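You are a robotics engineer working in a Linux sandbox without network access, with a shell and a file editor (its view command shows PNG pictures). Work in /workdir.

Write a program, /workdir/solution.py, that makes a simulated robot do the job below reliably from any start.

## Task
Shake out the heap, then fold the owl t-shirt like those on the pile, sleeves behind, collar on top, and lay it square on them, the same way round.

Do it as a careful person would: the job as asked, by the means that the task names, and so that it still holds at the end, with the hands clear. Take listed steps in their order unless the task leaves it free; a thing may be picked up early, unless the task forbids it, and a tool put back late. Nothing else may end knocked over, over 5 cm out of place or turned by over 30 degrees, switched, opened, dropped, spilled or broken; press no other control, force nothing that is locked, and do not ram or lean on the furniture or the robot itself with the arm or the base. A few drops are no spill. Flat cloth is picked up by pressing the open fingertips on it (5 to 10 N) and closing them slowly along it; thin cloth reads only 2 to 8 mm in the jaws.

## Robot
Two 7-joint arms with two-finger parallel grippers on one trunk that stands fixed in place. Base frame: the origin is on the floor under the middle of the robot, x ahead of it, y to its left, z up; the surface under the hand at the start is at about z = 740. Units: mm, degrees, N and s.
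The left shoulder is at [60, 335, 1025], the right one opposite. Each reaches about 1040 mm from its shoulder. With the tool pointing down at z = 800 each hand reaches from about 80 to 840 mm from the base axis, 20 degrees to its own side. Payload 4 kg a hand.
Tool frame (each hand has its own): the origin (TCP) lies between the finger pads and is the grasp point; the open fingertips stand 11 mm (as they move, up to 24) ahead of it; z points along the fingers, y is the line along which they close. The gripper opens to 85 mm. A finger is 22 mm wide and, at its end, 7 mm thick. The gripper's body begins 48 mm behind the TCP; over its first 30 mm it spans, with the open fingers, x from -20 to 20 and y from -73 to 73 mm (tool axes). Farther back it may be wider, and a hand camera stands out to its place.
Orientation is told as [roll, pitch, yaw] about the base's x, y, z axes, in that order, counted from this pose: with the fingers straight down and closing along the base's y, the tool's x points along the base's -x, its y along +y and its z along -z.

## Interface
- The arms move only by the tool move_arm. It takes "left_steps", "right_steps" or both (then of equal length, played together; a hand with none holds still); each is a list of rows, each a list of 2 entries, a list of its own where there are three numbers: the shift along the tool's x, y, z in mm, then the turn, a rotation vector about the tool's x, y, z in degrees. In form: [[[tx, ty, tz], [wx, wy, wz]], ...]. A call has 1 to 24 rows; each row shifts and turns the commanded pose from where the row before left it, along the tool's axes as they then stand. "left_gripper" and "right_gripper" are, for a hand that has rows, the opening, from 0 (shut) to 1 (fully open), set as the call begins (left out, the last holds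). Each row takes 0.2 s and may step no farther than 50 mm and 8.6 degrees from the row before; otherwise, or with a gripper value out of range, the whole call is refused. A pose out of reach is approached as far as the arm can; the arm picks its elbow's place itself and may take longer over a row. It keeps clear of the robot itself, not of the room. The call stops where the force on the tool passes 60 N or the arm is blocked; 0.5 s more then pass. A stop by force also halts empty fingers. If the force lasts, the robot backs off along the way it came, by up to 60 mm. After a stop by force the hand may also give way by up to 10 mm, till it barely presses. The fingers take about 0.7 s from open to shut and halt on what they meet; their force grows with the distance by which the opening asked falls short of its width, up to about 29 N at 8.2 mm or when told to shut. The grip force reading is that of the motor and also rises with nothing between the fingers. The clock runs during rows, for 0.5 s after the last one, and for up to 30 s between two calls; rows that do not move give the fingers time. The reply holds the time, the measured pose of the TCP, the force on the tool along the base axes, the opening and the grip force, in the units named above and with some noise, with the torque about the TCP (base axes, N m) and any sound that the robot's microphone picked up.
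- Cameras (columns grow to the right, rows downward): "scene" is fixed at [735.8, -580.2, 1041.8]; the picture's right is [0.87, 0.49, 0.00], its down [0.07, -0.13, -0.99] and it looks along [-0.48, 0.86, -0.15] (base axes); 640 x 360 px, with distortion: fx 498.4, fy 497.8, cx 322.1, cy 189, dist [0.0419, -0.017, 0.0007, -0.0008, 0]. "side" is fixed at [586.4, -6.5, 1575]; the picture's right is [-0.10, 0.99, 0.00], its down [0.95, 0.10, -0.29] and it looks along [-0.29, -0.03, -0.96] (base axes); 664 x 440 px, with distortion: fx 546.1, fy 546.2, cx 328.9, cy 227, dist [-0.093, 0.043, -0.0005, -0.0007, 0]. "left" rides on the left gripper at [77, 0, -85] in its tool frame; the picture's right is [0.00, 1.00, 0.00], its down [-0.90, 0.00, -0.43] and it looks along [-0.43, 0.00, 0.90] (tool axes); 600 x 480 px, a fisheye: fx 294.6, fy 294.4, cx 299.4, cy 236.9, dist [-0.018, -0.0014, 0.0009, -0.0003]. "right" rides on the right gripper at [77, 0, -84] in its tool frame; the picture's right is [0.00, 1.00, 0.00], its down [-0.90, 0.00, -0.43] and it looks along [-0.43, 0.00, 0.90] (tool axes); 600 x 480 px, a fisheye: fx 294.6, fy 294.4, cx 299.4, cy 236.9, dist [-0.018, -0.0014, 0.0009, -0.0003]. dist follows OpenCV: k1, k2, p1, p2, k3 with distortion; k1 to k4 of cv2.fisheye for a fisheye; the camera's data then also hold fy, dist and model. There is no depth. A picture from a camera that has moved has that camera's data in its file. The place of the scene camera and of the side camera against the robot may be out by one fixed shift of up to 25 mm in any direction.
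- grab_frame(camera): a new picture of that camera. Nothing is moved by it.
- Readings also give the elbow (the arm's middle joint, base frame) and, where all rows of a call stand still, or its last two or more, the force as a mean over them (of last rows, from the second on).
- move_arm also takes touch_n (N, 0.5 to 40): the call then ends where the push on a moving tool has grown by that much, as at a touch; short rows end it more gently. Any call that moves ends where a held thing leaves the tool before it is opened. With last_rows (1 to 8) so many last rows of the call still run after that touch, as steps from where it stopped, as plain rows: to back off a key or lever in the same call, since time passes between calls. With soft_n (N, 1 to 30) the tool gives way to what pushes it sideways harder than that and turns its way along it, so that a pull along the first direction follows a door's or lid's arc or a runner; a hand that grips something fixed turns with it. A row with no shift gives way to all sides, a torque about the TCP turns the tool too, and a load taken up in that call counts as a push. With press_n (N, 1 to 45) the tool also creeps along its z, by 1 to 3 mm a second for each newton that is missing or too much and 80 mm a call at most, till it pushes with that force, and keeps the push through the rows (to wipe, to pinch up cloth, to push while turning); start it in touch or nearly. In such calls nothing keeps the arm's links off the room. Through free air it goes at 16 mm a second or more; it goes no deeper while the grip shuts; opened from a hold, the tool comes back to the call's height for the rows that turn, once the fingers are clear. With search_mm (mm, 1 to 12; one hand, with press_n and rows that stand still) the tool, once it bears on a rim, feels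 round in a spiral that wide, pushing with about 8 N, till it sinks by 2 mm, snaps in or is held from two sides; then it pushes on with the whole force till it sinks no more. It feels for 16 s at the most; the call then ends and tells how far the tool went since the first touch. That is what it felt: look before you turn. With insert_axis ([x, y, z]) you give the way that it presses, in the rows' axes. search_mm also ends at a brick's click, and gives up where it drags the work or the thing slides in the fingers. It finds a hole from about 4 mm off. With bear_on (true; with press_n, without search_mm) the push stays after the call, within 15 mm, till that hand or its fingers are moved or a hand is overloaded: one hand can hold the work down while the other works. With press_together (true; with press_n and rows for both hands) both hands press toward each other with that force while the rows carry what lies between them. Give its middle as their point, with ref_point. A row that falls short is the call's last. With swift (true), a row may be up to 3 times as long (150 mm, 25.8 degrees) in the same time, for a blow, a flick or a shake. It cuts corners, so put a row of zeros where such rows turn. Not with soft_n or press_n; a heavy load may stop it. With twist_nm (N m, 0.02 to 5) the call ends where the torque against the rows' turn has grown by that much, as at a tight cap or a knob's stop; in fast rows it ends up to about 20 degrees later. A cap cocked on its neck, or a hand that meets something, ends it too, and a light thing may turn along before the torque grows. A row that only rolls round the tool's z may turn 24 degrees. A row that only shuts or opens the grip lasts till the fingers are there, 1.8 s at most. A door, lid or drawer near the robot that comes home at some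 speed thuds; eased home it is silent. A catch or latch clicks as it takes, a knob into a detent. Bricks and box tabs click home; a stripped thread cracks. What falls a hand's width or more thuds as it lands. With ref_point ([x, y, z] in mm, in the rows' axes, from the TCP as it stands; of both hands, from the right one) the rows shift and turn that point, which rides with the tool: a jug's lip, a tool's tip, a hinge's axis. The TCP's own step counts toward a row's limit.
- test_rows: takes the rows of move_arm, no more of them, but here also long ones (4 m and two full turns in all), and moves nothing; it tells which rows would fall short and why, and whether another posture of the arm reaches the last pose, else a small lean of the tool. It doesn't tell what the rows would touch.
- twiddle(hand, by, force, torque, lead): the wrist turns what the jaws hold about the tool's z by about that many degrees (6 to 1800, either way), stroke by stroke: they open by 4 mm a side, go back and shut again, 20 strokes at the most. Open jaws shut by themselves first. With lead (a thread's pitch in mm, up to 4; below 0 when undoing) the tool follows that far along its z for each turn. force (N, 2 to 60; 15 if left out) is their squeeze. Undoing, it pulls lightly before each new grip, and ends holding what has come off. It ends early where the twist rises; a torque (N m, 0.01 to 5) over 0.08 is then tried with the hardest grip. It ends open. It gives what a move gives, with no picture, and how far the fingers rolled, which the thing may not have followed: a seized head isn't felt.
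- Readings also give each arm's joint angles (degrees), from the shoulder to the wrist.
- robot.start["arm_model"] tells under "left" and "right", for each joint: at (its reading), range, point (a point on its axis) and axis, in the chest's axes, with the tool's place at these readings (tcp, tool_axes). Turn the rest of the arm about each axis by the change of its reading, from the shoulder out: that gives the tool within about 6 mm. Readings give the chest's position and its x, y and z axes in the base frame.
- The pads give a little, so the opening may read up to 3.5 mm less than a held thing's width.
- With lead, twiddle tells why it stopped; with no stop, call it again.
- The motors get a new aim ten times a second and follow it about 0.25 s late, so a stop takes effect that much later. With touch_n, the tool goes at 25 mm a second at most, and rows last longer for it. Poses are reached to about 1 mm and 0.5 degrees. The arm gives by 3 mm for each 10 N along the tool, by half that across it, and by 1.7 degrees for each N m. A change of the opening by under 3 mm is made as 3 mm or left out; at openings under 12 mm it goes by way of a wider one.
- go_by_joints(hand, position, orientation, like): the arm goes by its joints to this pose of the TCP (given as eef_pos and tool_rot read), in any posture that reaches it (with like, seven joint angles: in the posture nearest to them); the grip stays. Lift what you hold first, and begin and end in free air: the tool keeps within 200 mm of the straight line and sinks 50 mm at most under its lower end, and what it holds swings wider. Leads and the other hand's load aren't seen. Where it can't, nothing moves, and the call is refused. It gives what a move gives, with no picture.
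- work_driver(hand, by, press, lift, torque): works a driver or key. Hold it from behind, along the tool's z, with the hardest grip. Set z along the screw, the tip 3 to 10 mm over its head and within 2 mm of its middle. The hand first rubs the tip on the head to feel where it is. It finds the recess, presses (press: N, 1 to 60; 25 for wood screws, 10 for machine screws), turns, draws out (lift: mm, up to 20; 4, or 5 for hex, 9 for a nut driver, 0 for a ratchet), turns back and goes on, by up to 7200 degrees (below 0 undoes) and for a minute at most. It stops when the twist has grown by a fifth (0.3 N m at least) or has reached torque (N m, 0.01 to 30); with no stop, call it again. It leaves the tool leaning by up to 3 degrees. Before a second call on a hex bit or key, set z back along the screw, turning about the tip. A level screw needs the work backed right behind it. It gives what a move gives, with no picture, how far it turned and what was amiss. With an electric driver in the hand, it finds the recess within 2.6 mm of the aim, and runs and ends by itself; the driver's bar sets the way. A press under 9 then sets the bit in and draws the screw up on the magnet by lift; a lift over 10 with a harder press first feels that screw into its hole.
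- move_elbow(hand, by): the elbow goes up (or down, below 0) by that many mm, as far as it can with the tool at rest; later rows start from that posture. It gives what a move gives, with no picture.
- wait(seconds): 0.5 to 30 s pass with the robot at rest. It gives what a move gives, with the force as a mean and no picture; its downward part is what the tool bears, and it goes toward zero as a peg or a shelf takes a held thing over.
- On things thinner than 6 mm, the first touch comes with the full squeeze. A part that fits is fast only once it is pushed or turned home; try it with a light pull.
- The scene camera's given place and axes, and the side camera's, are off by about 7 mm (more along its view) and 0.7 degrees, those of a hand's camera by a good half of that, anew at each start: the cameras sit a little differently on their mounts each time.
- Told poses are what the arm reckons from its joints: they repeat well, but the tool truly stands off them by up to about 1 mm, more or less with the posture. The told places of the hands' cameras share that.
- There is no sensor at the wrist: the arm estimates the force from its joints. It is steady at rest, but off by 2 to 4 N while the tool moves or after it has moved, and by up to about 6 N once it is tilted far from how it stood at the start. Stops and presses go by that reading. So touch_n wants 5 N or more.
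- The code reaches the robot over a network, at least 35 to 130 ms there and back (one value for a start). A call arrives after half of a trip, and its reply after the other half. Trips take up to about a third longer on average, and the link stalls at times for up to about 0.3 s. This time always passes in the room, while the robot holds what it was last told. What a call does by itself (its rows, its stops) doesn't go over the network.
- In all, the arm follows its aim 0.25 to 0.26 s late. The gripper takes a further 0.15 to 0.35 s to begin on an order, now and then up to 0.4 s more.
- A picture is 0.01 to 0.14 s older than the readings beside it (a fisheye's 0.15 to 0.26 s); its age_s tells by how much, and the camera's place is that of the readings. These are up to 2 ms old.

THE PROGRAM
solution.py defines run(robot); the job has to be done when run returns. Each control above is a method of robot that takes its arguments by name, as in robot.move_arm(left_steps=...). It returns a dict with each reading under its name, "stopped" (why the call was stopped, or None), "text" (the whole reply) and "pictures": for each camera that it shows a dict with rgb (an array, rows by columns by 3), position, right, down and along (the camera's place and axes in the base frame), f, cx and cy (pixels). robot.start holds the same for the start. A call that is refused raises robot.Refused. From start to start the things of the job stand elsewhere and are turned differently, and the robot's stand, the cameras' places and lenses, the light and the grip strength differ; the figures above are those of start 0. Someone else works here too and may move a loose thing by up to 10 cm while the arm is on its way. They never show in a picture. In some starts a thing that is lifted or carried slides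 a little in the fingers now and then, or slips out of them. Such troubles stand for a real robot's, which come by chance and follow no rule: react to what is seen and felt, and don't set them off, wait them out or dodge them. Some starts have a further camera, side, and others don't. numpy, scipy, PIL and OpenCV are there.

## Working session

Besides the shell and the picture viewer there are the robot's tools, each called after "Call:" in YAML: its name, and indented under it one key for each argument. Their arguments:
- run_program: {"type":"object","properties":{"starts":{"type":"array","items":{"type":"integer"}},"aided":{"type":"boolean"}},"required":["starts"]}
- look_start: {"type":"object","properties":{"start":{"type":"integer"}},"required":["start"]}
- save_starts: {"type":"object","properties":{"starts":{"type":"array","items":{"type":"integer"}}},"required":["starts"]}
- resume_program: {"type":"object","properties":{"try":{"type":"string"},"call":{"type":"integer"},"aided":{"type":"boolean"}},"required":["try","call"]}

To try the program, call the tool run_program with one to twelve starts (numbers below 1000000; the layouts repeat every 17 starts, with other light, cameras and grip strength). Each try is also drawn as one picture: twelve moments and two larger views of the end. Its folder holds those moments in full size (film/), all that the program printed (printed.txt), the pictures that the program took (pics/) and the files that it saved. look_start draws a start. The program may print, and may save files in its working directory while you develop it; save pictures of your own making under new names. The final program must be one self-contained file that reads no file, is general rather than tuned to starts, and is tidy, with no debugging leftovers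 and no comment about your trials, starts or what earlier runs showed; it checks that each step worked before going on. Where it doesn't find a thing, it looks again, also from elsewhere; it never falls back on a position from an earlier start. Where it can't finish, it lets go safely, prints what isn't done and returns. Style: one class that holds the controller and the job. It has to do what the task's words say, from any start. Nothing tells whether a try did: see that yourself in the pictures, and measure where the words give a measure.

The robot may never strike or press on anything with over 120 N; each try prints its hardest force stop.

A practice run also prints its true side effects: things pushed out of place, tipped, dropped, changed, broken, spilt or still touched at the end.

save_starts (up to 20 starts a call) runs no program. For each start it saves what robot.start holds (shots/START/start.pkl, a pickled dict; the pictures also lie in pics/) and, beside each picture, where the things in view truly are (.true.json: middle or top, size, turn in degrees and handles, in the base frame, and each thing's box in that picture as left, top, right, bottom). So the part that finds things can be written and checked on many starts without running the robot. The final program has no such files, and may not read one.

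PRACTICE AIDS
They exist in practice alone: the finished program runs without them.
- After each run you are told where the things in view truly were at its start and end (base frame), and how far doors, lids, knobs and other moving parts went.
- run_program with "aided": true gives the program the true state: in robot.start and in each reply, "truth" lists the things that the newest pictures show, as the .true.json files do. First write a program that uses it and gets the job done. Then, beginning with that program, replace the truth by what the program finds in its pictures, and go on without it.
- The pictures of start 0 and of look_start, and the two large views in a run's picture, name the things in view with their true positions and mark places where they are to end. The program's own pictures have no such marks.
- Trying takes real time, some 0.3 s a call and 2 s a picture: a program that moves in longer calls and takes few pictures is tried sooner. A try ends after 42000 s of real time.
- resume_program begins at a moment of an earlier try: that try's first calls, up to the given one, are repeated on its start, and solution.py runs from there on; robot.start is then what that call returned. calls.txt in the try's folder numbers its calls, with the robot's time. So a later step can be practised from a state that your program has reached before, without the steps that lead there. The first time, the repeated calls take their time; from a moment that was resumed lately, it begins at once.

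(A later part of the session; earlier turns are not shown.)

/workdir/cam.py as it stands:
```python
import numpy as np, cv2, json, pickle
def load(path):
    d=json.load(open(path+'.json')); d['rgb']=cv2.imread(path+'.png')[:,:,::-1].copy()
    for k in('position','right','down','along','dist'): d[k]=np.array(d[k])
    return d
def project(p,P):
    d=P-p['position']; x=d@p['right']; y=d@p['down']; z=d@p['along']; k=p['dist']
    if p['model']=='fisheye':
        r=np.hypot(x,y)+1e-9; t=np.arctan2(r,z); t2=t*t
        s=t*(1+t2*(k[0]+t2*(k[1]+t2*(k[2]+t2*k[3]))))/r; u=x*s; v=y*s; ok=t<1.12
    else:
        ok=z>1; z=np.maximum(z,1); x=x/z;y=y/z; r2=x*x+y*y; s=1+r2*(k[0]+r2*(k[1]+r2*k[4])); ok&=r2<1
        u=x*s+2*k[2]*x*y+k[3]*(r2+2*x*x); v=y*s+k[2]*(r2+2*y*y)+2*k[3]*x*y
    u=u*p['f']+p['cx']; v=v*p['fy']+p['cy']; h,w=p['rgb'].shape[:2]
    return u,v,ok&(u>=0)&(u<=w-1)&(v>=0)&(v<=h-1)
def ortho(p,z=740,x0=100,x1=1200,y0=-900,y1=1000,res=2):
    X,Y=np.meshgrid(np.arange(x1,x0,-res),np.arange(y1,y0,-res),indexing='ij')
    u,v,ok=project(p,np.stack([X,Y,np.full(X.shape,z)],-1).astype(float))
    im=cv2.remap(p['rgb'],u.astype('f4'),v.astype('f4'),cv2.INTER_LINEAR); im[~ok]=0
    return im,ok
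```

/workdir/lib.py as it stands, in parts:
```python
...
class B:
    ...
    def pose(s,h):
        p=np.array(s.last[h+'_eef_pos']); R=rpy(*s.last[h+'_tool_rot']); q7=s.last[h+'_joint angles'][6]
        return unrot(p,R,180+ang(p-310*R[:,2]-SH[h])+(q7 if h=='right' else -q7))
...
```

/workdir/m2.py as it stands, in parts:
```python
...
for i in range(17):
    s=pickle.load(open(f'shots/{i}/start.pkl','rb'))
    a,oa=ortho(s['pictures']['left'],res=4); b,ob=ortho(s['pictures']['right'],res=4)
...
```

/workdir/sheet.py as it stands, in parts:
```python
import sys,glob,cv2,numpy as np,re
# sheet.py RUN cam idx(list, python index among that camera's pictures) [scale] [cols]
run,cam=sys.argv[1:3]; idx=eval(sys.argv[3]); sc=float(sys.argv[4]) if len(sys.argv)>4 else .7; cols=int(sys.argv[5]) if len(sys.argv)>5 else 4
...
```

View /workdir/view/a.png

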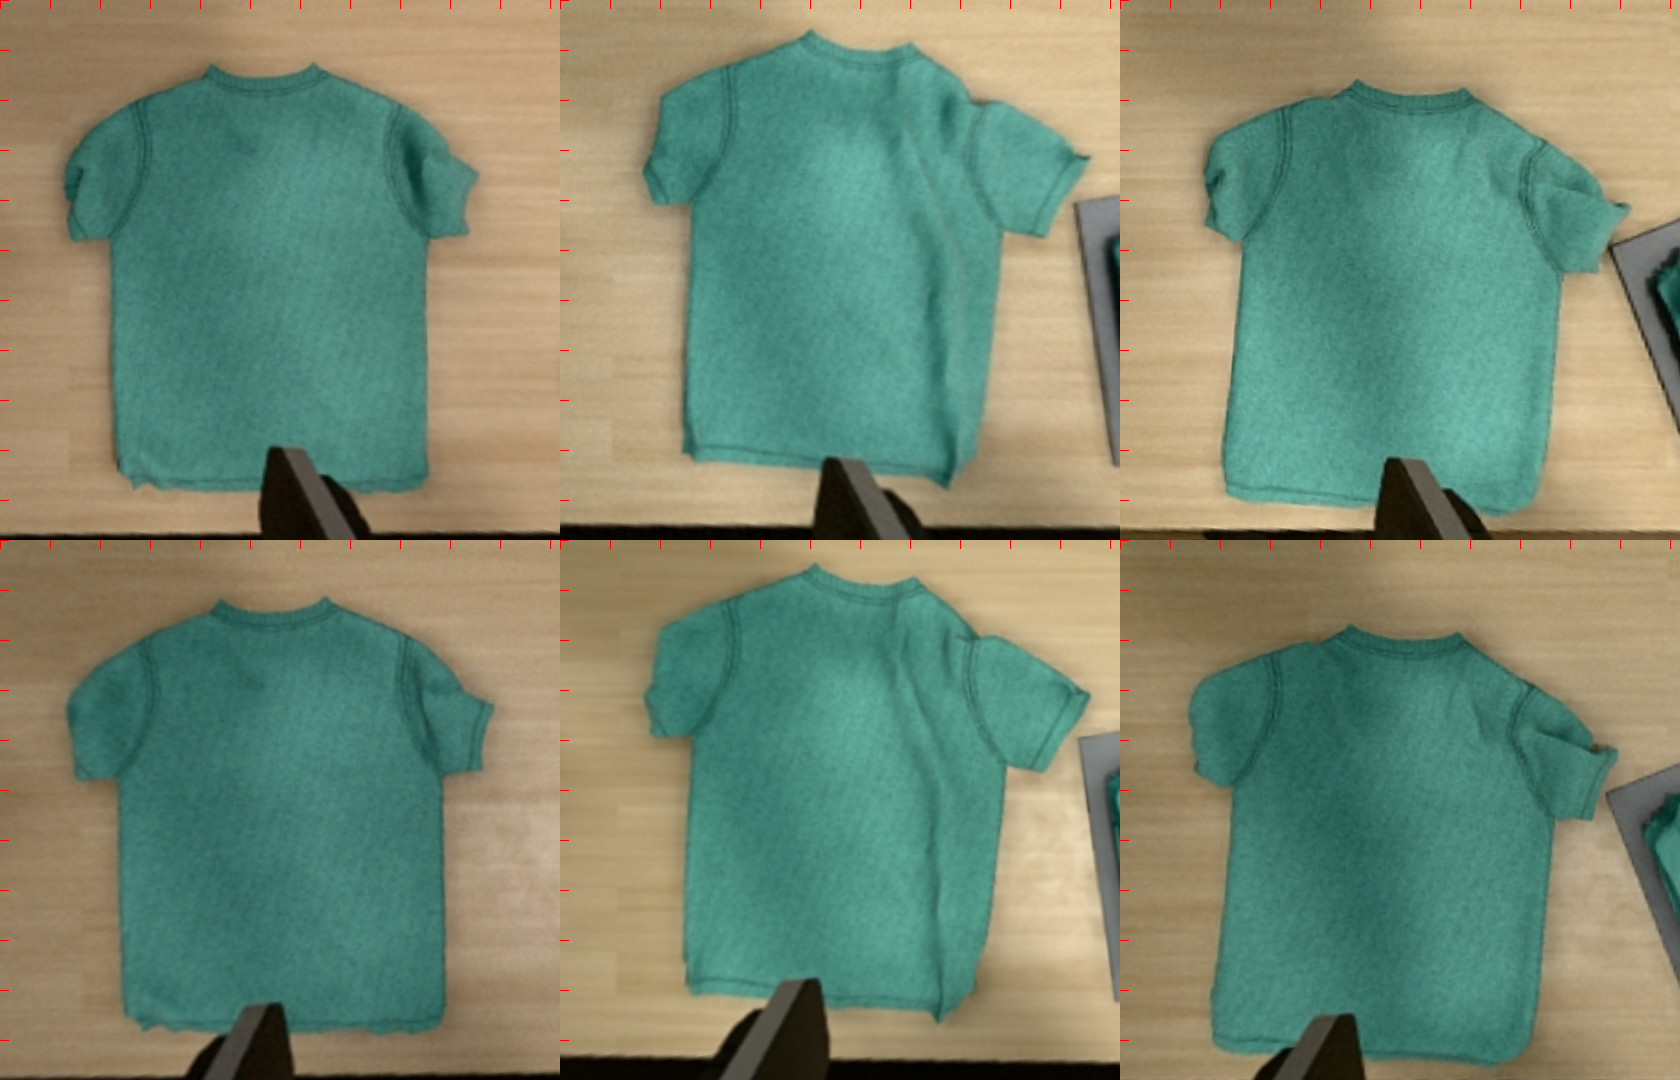

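```bash
cd /workdir && cat > core.py <<'E'
"""Shake out the owl t-shirt, fold it like those on the pile and lay it on them."""
import itertools

import cv2
import numpy as np
from scipy import ndimage
from scipy.optimize import least_squares
from scipy.spatial.transform import Rotation

HANDS = ("left", "right")
SHOULDER = {"left": np.array([60.0, 335.0, 1025.0]), "right": np.array([60.0, -335.0, 1025.0])}
UPPER_ARM, FOREARM, HAND = 421.0, 314.5, 310.0
TOOL_DOWN = np.diag([-1.0, 1.0, -1.0])
TABLE = 740.0

# The top view: a grid over the table, indexed [x, y].
CELL = 2.0
ORIGIN = np.array([100.0, -1000.0])
GRID = np.stack(np.meshgrid(np.arange(ORIGIN[0], 1250, CELL), np.arange(ORIGIN[1], 1100, CELL),
                            indexing="ij"), -1).astype(np.float32)


def vec(*values):
    return np.array(values, float)


def unit(degrees):
    return vec(np.cos(np.radians(degrees)), np.sin(np.radians(degrees)))


def bearing(v):
    return float(np.degrees(np.arctan2(v[1], v[0])))


def length(v):
    return float(np.linalg.norm(v))


def wrap(angle, middle=0.0, period=360.0):
    return (angle - middle + period / 2) % period - period / 2 + middle


def axes(degrees):
    """Rows: the direction itself and the one to its left."""
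    return np.array([unit(degrees), unit(degrees + 90)])


def tool_axes(pose):
    """A pose is [x, y, z, yaw, lean x, lean y]; the fingers point towards the lean."""
    lean = Rotation.from_rotvec([pose[5], -pose[4], 0], degrees=True)
    return (lean * Rotation.from_euler("z", pose[3], degrees=True)).as_matrix() @ TOOL_DOWN


def project(picture, points):
    """Column and row of points in a hand camera's fisheye picture."""
    d = points - picture["position"]
    x, y, z = d @ picture["right"], d @ picture["down"], d @ picture["along"]
    r = np.hypot(x, y) + 1e-9
    t = np.arctan2(r, z)
    k = picture["dist"]
    scale = t * np.polyval([k[3], k[2], k[1], k[0], 1.0], t * t) / r
    return x * scale * picture["f"] + picture["cx"], y * scale * picture["fy"] + picture["cy"]


def top_view(picture, z):
    """The picture laid on the level z, and how far each cell can be trusted (0: not seen)."""
    u, v = project(picture, np.dstack([GRID, np.full(GRID.shape[:2], z, np.float32)]))
    rgb = cv2.remap(picture["rgb"], u.astype(np.float32), v.astype(np.float32), cv2.INTER_LINEAR)
    rows, columns = picture["rgb"].shape[:2]
    across, down = np.abs(u - picture["cx"]), v - picture["cy"]
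    clear_of_fingers = np.maximum(28 - down, np.minimum(68 - across, 140 - down))
    margin = np.minimum.reduce([u, v, columns - 1 - u, rows - 1 - v, clear_of_fingers,
                                318 - np.hypot(across, down)])
    slant = np.linalg.norm(GRID - picture["position"][:2], axis=-1) / (picture["position"][2] - z)
    return rgb.astype(np.float32), np.clip(margin / 15, 0, 1) / (1 + slant ** 2) ** 1.5


def blend(pictures, z):
    views = [top_view(picture, z) for picture in pictures]
    total = sum(weight for _, weight in views)
    rgb = sum(rgb * weight[..., None] for rgb, weight in views) / np.maximum(total, 1e-9)[..., None]
    return rgb, total > 0


def teal(rgb):
    r, g, b = np.moveaxis(rgb, -1, 0)
    return (g - r > 0.08 * (g + r) + 2) & (b > 0.65 * g) & (b < 1.3 * g)


def pink(rgb, depth=1.18):
    r, g, b = np.moveaxis(rgb, -1, 0)
    return (r > depth * g + 4) & (b > 0.95 * g) & (r > b)


def patches(mask, least):
    """Connected parts of a mask with their holes filled, the largest first (least: mm2)."""
    outlines, _ = cv2.findContours(mask.astype(np.uint8), cv2.RETR_EXTERNAL, cv2.CHAIN_APPROX_NONE)
    outlines = [o for o in outlines if cv2.contourArea(o) * CELL ** 2 >= least]
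    outlines.sort(key=cv2.contourArea, reverse=True)
    return [cv2.drawContours(np.zeros(mask.shape, np.uint8), [o], 0, 1, -1) > 0 for o in outlines]


def grow(mask, mm):
    size = 2 * int(round(abs(mm) / CELL)) + 1
    disc = cv2.getStructuringElement(cv2.MORPH_ELLIPSE, (size, size))
    return (cv2.dilate if mm > 0 else cv2.erode)(mask.astype(np.uint8), disc) > 0


def cloth(rgb):
    return grow(grow(grow(teal(rgb) | pink(rgb), 2), -6), 4)


def outline(mask):
    """The mask's rim as points 3 mm apart, anticlockwise."""
    rim = max(cv2.findContours(mask.astype(np.uint8), cv2.RETR_EXTERNAL, cv2.CHAIN_APPROX_NONE)[0], key=len)
    rim = ndimage.gaussian_filter1d(rim[:, 0, ::-1] * CELL + ORIGIN, 1.0, axis=0, mode="wrap")
    if cv2.contourArea(rim.astype(np.float32), oriented=True) < 0:
        rim = rim[::-1]
    rim = np.vstack([rim, rim[:1]])
    way = np.concatenate([[0], np.cumsum(np.linalg.norm(np.diff(rim, axis=0), axis=1))])
    return np.stack([np.interp(np.arange(0, way[-1], 3.0), way, rim[:, i]) for i in (0, 1)], 1)


def owls(rgb):
    """Owl prints that lie open: their middles, and the bearings from belly to head."""
    found = []
    green = teal(rgb)
    for patch in patches(grow(grow(pink(rgb), 4), -4), 3500):
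        belly = patch & pink(rgb, 1.0 + 0.5 * (np.percentile((rgb[..., 0] / (rgb[..., 1] + 1))[patch], 85) - 0.6))
        ring = grow(patch, 24) & ~grow(patch, 10)
        if green[ring].mean() > 0.7 and belly.any() and patch.sum() * CELL ** 2 < 14000:
            middle = GRID[patch].mean(0)
            found.append((middle, bearing(middle - GRID[belly].mean(0))))
    return found


def folded_box(mask, heading):
    """Middle, heading, length and width of a folded shirt whose collar points about this way."""
    rim = outline(mask)
    for _ in range(3):
        local = (rim - rim.mean(0)) @ axes(heading).T
        low, high = local.min(0), local.max(0)
        middle, half = (low + high) / 2, (high - low) / 2
        along, across = (local - middle).T
        sides = [(np.abs(along) < 0.6 * half[0]) & (sign * across > 0) for sign in (1, -1)]
        end = (np.abs(across) < 0.65 * half[1]) & (along < 0)
        slopes = [np.polyfit(along[s], across[s], 1)[0] for s in sides] + [-np.polyfit(across[end], along[end], 1)[0]]
        heading += np.degrees(np.arctan(np.mean(slopes)))
    left, right = (np.median(across[s]) for s in sides)
    back, front = np.median(along[end]), along.max()
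    centre = rim.mean(0) + (middle + vec(front + back, left + right) / 2) @ axes(heading)
    return centre, heading, front - back, left - right
E
cat > t1.py <<'E'
from core import *
import pickle,json,time
for i in range(17):
    s=pickle.load(open(f'shots/{i}/start.pkl','rb'))
    tr=[t for t in json.load(open(f'shots/{i}/pics/000_right.true.json'))['things'] if t['name']=='folded t-shirt']; tr.sort(key=lambda t:-t['centre'][2]); t=tr[0]
    t0=time.time()
    o=f'{i}: '
    for c in HANDS:
        rgb,w=top_view(s['pictures'][c],788); rgb[w==0]=0
        ow=owls(rgb); 
        for m,h in ow:
            A=axes(t['yaw']+90); o+=f" {c} owl {np.round(A@(m-t['centre'][:2]))} {h-t['yaw']-90:.1f}"
            if c=='right':
                rgb,w=top_view(s['pictures'][c],780); rgb[w==0]=0
                p=[p for p in patches(cloth(rgb),10000) if p[tuple(((m-ORIGIN)/CELL).astype(int))]][0]
                ce,hd,l,wd=folded_box(p,h); o+=f" box {np.round(A@(ce-t['centre'][:2]))} {hd-t['yaw']-90:.1f} {l:.0f} {wd:.0f}"
    print(o,round(time.time()-t0,2))
E
python3 t1.py
```

```text
0:  0.17
1:  0.12
2:  right owl [-37.   0.] 3.3 box [ 3. -0.] -1.8 224 186 0.21
3:  right owl [-53.   2.] 3.6 box [32. -4.] -4.1 145 92 0.18
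4:  0.11
5:  0.12
6:  0.12
7:  right owl [-53.   1.] -0.6 box [-1.  0.] 1.3 221 192 0.2
8:  0.12
9:  right owl [-61.   7.] 1.5 box [-10.   7.] 0.7 217 183 0.19
10:  right owl [-37.   3.] 2.7 box [-0.  4.] 0.3 219 185 0.18
11:  right owl [-34.   8.] 7.1 box [-1.  5.] 0.5 218 181 0.18
12:  right owl [-41.  12.] 1.2 box [-4. 12.] -1.2 213 189 0.18
13:  0.11
14:  right owl [-61.   1.] 4.2 box [-9.  1.] -0.5 222 186 0.18
15:  right owl [-41.   2.] 2.2 box [-3.  1.] 0.1 218 182 0.18
16:  right owl [-41.   1.] 1.2 box [-2.  1.] 0.3 222 190 0.18
```

```bash
cd /workdir && cat > t2.py <<'E'
from core import *
import pickle,json,time
T=[]
for i in range(17):
    s=pickle.load(open(f'shots/{i}/start.pkl','rb'))
    th=json.load(open(f'shots/{i}/pics/000_right.true.json'))['things']
    tr=[t for t in th if t['name']=='folded t-shirt']; tr.sort(key=lambda t:-t['centre'][2]); t=tr[0]
    rgb,w=top_view(s['pictures']['right'],788); A=axes(t['yaw']+90); c=np.array(t['centre'][:2])
    def at(a,b):
        ix=((c+vec(a,b)@A-ORIGIN)/2).astype(int); r=rgb[ix[0]-2:ix[0]+3,ix[1]-2:ix[1]+3].reshape(-1,3).mean(0); return f'{r.astype(int)} {r[0]/r[1]:.2f} {r[2]/r[1]:.2f}'
    print(i,'wood',at(-60,150),'teal',at(-30,70),'pink',at(25,0),'belly',at(-55,0))
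    ix=((c-ORIGIN)/2).astype(int); rgb[w==0]=0
    crop=rgb[max(ix[0]-75,0):ix[0]+75,ix[1]-75:ix[1]+75]; v=crop.copy(); v[teal(crop)]=(0,255,0); v[pink(crop)]=(255,0,0)
    T.append(cv2.resize(np.hstack([crop,v])[::-1,::-1,::-1],(400,200)))
T+=[T[0]*0]*3
cv2.imwrite('view/a.png',np.vstack([np.hstack(T[i:i+4]) for i in range(0,20,4)]))
E
python3 t2.py
```

```text
0 wood [174 167 146] 1.05 0.88 teal [ 74 150 150] 0.50 1.00 pink [ 84 163 164] 0.52 1.01 belly [195  91 124] 2.13 1.36
1 wood [229 206 161] 1.11 0.78 teal [109 191 174] 0.57 0.91 pink [116 198 181] 0.59 0.92 belly [246 116 138] 2.11 1.19
2 wood [202 183 150] 1.10 0.82 teal [103 183 173] 0.57 0.94 pink [118 192 183] 0.61 0.95 belly [209  93 118] 2.24 1.27
3 wood [ 97 160 145] 0.60 0.91 teal [130 214 198] 0.61 0.93 pink [136 212 197] 0.64 0.93 belly [236 126 143] 1.88 1.14
4 wood [39 30 13] 1.31 0.45 teal [115 200 183] 0.58 0.92 pink [103 170 156] 0.61 0.92 belly [228 131 137] 1.75 1.05
5 wood [222 189 150] 1.17 0.79 teal [ 95 158 138] 0.60 0.87 pink [105 170 150] 0.62 0.88 belly [223  94 109] 2.36 1.16
6 wood [254 236 187] 1.08 0.79 teal [128 214 197] 0.60 0.92 pink [ 99 173 159] 0.57 0.92 belly [254 115 141] 2.21 1.22
7 wood [156 139 108] 1.12 0.78 teal [ 79 148 132] 0.54 0.89 pink [ 90 161 146] 0.56 0.91 belly [209  89 109] 2.35 1.23
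8 wood [195 177 141] 1.10 0.80 teal [ 45 104  93] 0.43 0.89 pink [31 89 77] 0.36 0.87 belly [135  45  62] 3.01 1.39
9 wood [254 228 188] 1.12 0.82 teal [119 197 178] 0.61 0.91 pink [135 218 199] 0.62 0.91 belly [254 113 135] 2.24 1.19
10 wood [246 233 205] 1.06 0.88 teal [ 56 131 125] 0.43 0.95 pink [ 52 122 115] 0.43 0.95 belly [168  62  90] 2.67 1.43
11 wood [195 174 145] 1.12 0.83 teal [41 99 91] 0.42 0.92 pink [ 57 116 108] 0.50 0.93 belly [142  45  67] 3.12 1.48
12 wood [178 163 143] 1.09 0.88 teal [ 80 153 154] 0.52 1.00 pink [ 92 169 171] 0.55 1.01 belly [210  94 128] 2.23 1.37
13 wood [ 73 121 103] 0.60 0.85 teal [ 75 134 116] 0.56 0.86 pink [ 84 141 122] 0.60 0.87 belly [189  79  92] 2.37 1.16
14 wood [244 221 177] 1.10 0.80 teal [ 69 144 129] 0.48 0.89 pink [117 206 188] 0.57 0.91 belly [251 111 134] 2.25 1.20
15 wood [228 213 178] 1.07 0.84 teal [ 86 165 154] 0.52 0.94 pink [ 97 179 169] 0.54 0.95 belly [236 108 137] 2.18 1.26
16 wood [163 148 122] 1.10 0.83 teal [ 69 132 124] 0.53 0.94 pink [ 78 142 135] 0.55 0.95 belly [176  76  98] 2.32 1.30[ WARN:0@1.313] global loadsave.cpp:1063 imwrite_ Unsupported depth image for selected encoder is fallbacked to CV_8U.
```

View /workdir/view/a.png

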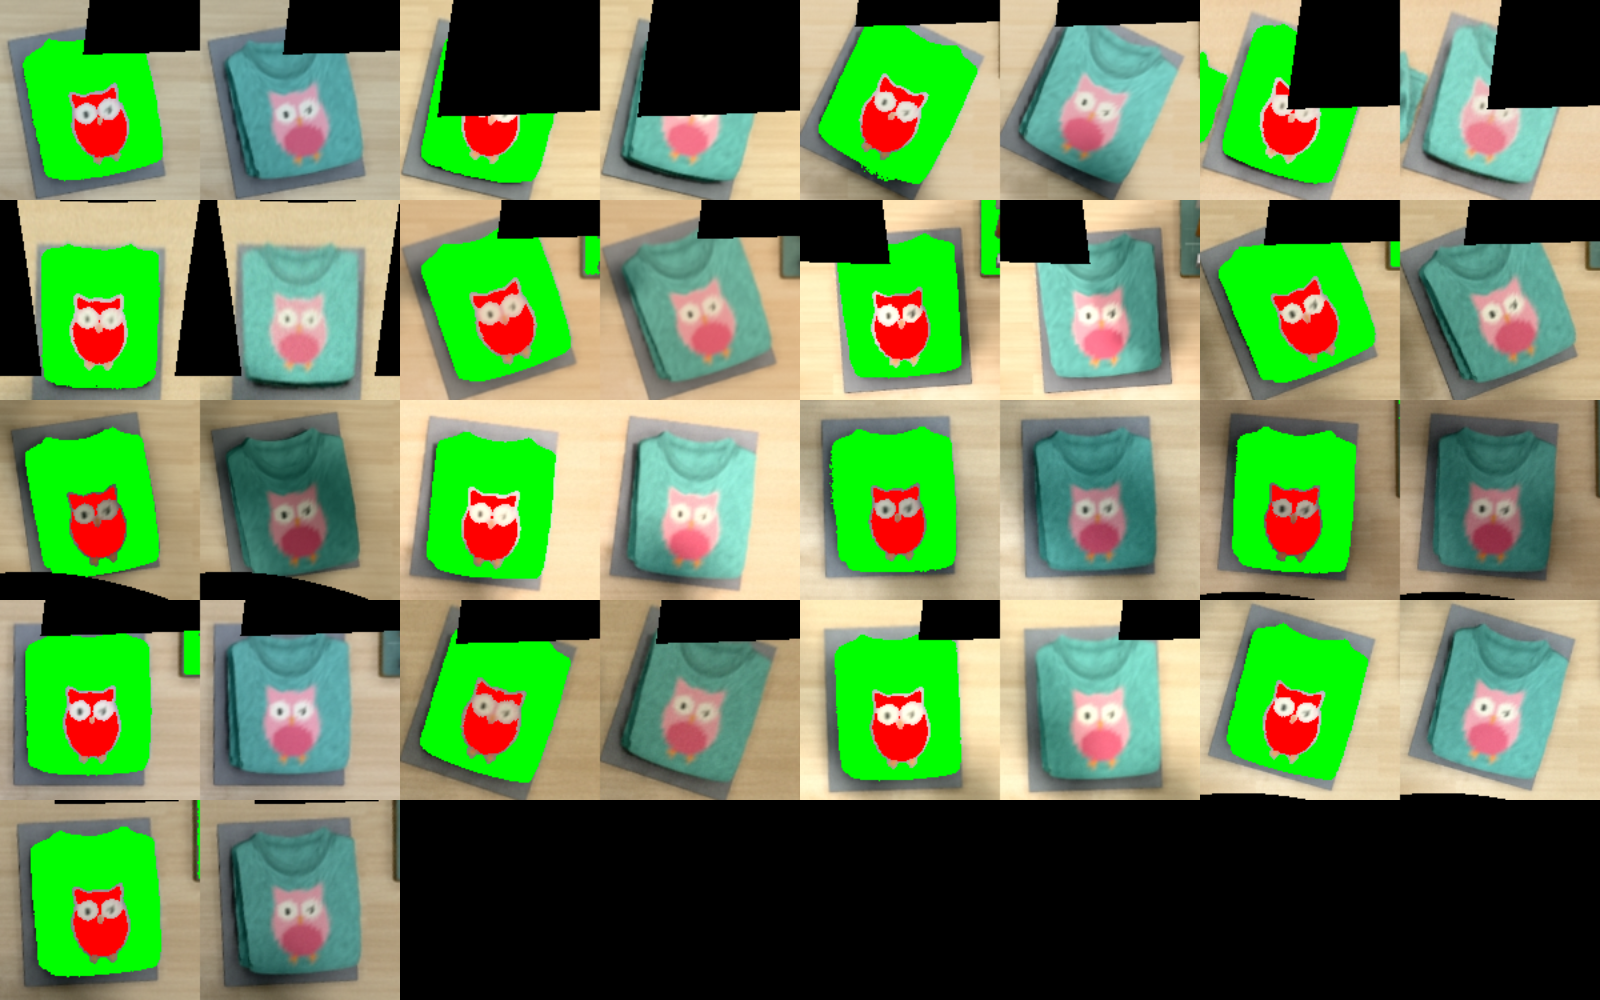

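```bash
cd /workdir && python3 - <<'E'
s=open('core.py').read()
a=s.index('def owls'); b=s.index('def folded_box')
s=s[:a]+'''def owls(rgb):
    """Owl prints that lie open: their middles, and the bearings from belly to head."""
    found = []
    green, redness = teal(rgb), rgb[..., 0] / (rgb[..., 1] + 1)
    for patch in patches(grow(grow(pink(rgb), 16), -16), 4000):
        ring = grow(patch, 24) & ~grow(patch, 10)
        if green[ring].mean() > 0.6 and patch.sum() * CELL ** 2 < 12000:
            belly = patch & (redness >= np.percentile(redness[patch], 70))
            middle = GRID[patch].mean(0)
            found.append((middle, bearing(middle - GRID[belly].mean(0))))
    return found


def remount(picture, error):
    """The picture with its camera shifted (mm) and turned (degrees) along its own axes."""
    frame = np.array([picture["right"], picture["down"], picture["along"]])
    right, down, along = Rotation.from_rotvec(error[3:], degrees=True).as_matrix().T @ frame
    return dict(picture, position=picture["position"] + error[:3] @ frame, right=right, down=down, along=along)


def mount_errors(shots):
    """How each hand's camera sits on its mount: rays to the same feature have to meet."""
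    sift, found = cv2.SIFT_create(2500, contrastThreshold=0.008), []
    for _, picture in shots:
        rgb, weight = top_view(picture, TABLE + 20)
        gray = cv2.cvtColor(rgb.astype(np.uint8), cv2.COLOR_RGB2GRAY)
        keys, marks = sift.detectAndCompute(gray, grow(weight > 0.1, -8).astype(np.uint8))
        places = np.array([k.pt[::-1] for k in keys]).reshape(-1, 2) * CELL + ORIGIN
        rays = np.insert(places, 2, TABLE + 20, axis=1) - picture["position"]
        found.append((places, marks, rays @ np.array([picture[k] for k in ("right", "down", "along")]).T))
    pairs = []
    for i, j in itertools.combinations(range(len(shots)), 2):
        if min(len(found[i][0]), len(found[j][0])) > 1:
            good = [(m.queryIdx, m.trainIdx) for m, n in cv2.BFMatcher().knnMatch(found[i][1], found[j][1], 2)
                    if m.distance < 0.75 * n.distance
                    and length(found[i][0][m.queryIdx] - found[j][0][m.trainIdx]) < 60]
            if good:
                a, b = np.array(good).T
                pairs.append((i, j, found[i][2][a], found[j][2][b]))

    def misses(errors):
        cameras = [remount(picture, errors.reshape(2, 6)[HANDS.index(hand)]) for hand, picture in shots]
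        frames = [np.array([c["right"], c["down"], c["along"]]) for c in cameras]
        out = []
        for i, j, a, b in pairs:
            base = cameras[j]["position"] - cameras[i]["position"]
            a, b = a @ frames[i], b @ frames[j]
            normal = np.cross(base, a + b)
            out.append(np.sum((b - a) * normal, 1) / np.linalg.norm(normal, axis=1))
        return np.concatenate(out + [[]])

    spread, errors = np.tile([2.5, 2.5, 2.5, 0.25, 0.25, 0.25], 2), np.zeros(12)
    for slack in (12, 6, 3, 1.5, 1.5):
        weight = 0.5 / (1 + (misses(errors) / slack) ** 2)
        errors = least_squares(lambda e: np.concatenate([misses(e) * weight, e / spread]), errors).x
    if DEBUG: print([(i,j,len(a)) for i,j,a,b in pairs], np.median(np.abs(misses(errors*0))).round(2), np.median(np.abs(misses(errors))).round(2))
    return dict(zip(HANDS, errors.reshape(2, 6)))
DEBUG=True

'''+s[b:]
open('core.py','w').write(s)
E
cat > t3.py <<'E'
from core import *
from cam import load
import pickle,json,time,glob
for i in (0,12,16,9,2,10,7,13,8,11,5,14):
    th=json.load(open(f'shots/{i}/pics/000_right.true.json'))['things']
    tr=[t for t in th if t['name']=='folded t-shirt']; tr.sort(key=lambda t:-t['centre'][2]); t=tr[0]; A=axes(t['yaw']+90)
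    shots=[(h,load(sorted(glob.glob(f'runs/005_start{i}/pics/*_{h}.png'))[k][:-4])) for k in (0,1) for h in HANDS]
    t0=time.time(); e=mount_errors(shots); o=f'{i} {time.time()-t0:.1f}s '
    for h,p in shots:
        for q in (p,remount(p,e[h])):
            rgb,w=top_view(q,788); rgb[w==0]=0
            ow=owls(rgb); o+=(f"{np.round(A@(ow[0][0]-t['centre'][:2])).astype(int)}{ow[0][1]-t['yaw']-90:.0f}" if ow else '-')+' '
        o+='| '
    print(o, np.round(e['left'],1),np.round(e['right'],1))
E
python3 t3.py
```

```text
[(0, 1, 44), (0, 2, 25), (0, 3, 11), (1, 2, 16), (1, 3, 71), (2, 3, 97)] 4.52 0.49
0 0.7s - - | [-36   6]2 [-35   6]2 | - - | [-24   7]5 [-27   5]5 |  [-0.2  3.2  4.1 -0.3 -0.  -0. ] [ 0.3  0.9 -2.7 -0.1  0.1  0.2]
[(0, 1, 21), (0, 2, 6), (0, 3, 4), (1, 2, 17), (1, 3, 51), (2, 3, 76)] 4.95 0.91
12 0.7s - - | [-35  12]1 [-37   9]1 | [-32  16]1 [-34  14]1 | - - |  [-0.7  1.2 -1.7  0.  -0.   0.1] [-1.5 -2.1  1.4  0.1 -0.2 -0.4]
[(0, 1, 5), (0, 2, 7), (0, 3, 2), (1, 2, 44), (1, 3, 61), (2, 3, 162)] 7.25 0.56
16 0.6s - - | [-35   1]1 [-33   3]1 | [-41   6]2 [-34   5]2 | [-21   6]1 [-23   3]3 |  [ 0.6 -3.  -1.1  0.3  0.  -0.2] [ 1.6  0.5  0.2 -0.1  0.1 -0. ]
[(0, 1, 14), (0, 2, 1), (0, 3, 1), (1, 2, 13), (1, 3, 38), (2, 3, 93)] 8.49 0.75
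9 0.6s - - | [-42   8]2 [-36   5]1 | - - | - - |  [ 0.1  1.4 -2.6  0.   0.2 -0.5] [-1.3  2.2  3.9 -0.3 -0.3 -0.2]
[(0, 1, 73), (0, 2, 40), (0, 3, 25), (1, 2, 25), (1, 3, 65), (2, 3, 130)] 9.05 0.58
2 0.7s [-40  -5]3 [-38   2]3 | [-31   0]2 [-36   1]2 | [-29   5]2 [-38   3]3 | [-32   7]-6 [-28   4]-6 |  [ 2.6  3.8  3.9 -0.3 -0.1  0.3] [ 2.3 -1.4 -3.   0.2  0.1  0.3]
[(0, 1, 35), (0, 2, 16), (0, 3, 3), (1, 2, 12), (1, 3, 27), (2, 3, 38)] 3.22 1.06
10 0.7s [-37  36]3 [-37  20]2 | [-31   3]2 [-34   4]2 | - [-38  11]5 | - - |  [-3.4  0.6 -0.8  0.1 -0.4 -0.4] [ 1.3 -2.6  0.1  0.  -0.2 -0. ]
[(0, 1, 45), (0, 2, 22), (0, 3, 10), (1, 2, 25), (1, 3, 29), (2, 3, 105)] 5.77 0.69
7 0.6s [-38  18]2 [-33  10]1 | [-34   1]1 [-33   7]1 | [-28  10]0 [-32   9]1 | - - |  [ 0.5  2.  -1.5 -0.3  0.  -0.2] [ 2.3 -1.4  1.7  0.1  0.4 -0.2]
[(0, 1, 64), (0, 2, 55), (0, 3, 37), (1, 2, 30), (1, 3, 45), (2, 3, 111)] 3.85 0.65
13 0.8s [-44   5]2 [-36   6]2 | [-39   0]2 - | [-35   8]2 [-36   6]2 | [-38   7]5 [-33   4]2 |  [-0.9  3.3  0.2 -0.2  0.1 -0.3] [ 3.4  0.1  1.  -0.1 -0.1  0.1]
[(0, 1, 44), (0, 2, 18), (0, 3, 14), (1, 2, 11), (1, 3, 51), (2, 3, 128)] 3.04 0.78
8 0.7s [-39  10]2 [-32   9]2 | [-36   8]1 [-30   5]2 | [-30   7]1 [-32   9]2 | [-11   7]1 [-16   4]2 |  [ 1.   3.   2.5 -0.3 -0.  -0.3] [-0.8  4.3  0.  -0.2  0.3 -0.6]
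[(0, 1, 47), (0, 2, 37), (0, 3, 33), (1, 2, 18), (1, 3, 43), (2, 3, 124)] 2.32 0.66
11 0.7s [-35  17]1 [-34  16]2 | [-32   6]2 [-30   6]2 | [-33  28]2 [-31  17]3 | [-30   7]2 [-30   9]2 |  [ 1.4  1.5 -3.9  0.1  0.2 -0.1] [-1.1 -1.2  4.  -0.1  0.1 -0.1]
[(0, 1, 13), (0, 2, 2), (0, 3, 1), (1, 2, 6), (1, 3, 39), (2, 3, 100)] 3.71 0.72
5 0.6s - - | [-37   0]-6 [-35   5]0 | [-33   1]1 [-35   7]1 | - - |  [-1.6  1.9 -1.2 -0.2 -0.3  0.1] [ 2.3 -0.8  1.7  0.  -0.1  0. ]
[(0, 1, 17), (0, 2, 23), (0, 3, 7), (1, 2, 13), (1, 3, 28), (2, 3, 100)] 9.46 0.72
14 0.6s [-47   6]7 [-41  -1]8 | [-44   4]7 [-35   6]7 | - - | - - |  [-0.5  2.7 -1.1  0.1  0.1 -0.5] [ 0.9  3.9  3.4 -0.5  0.3 -0.3]
```

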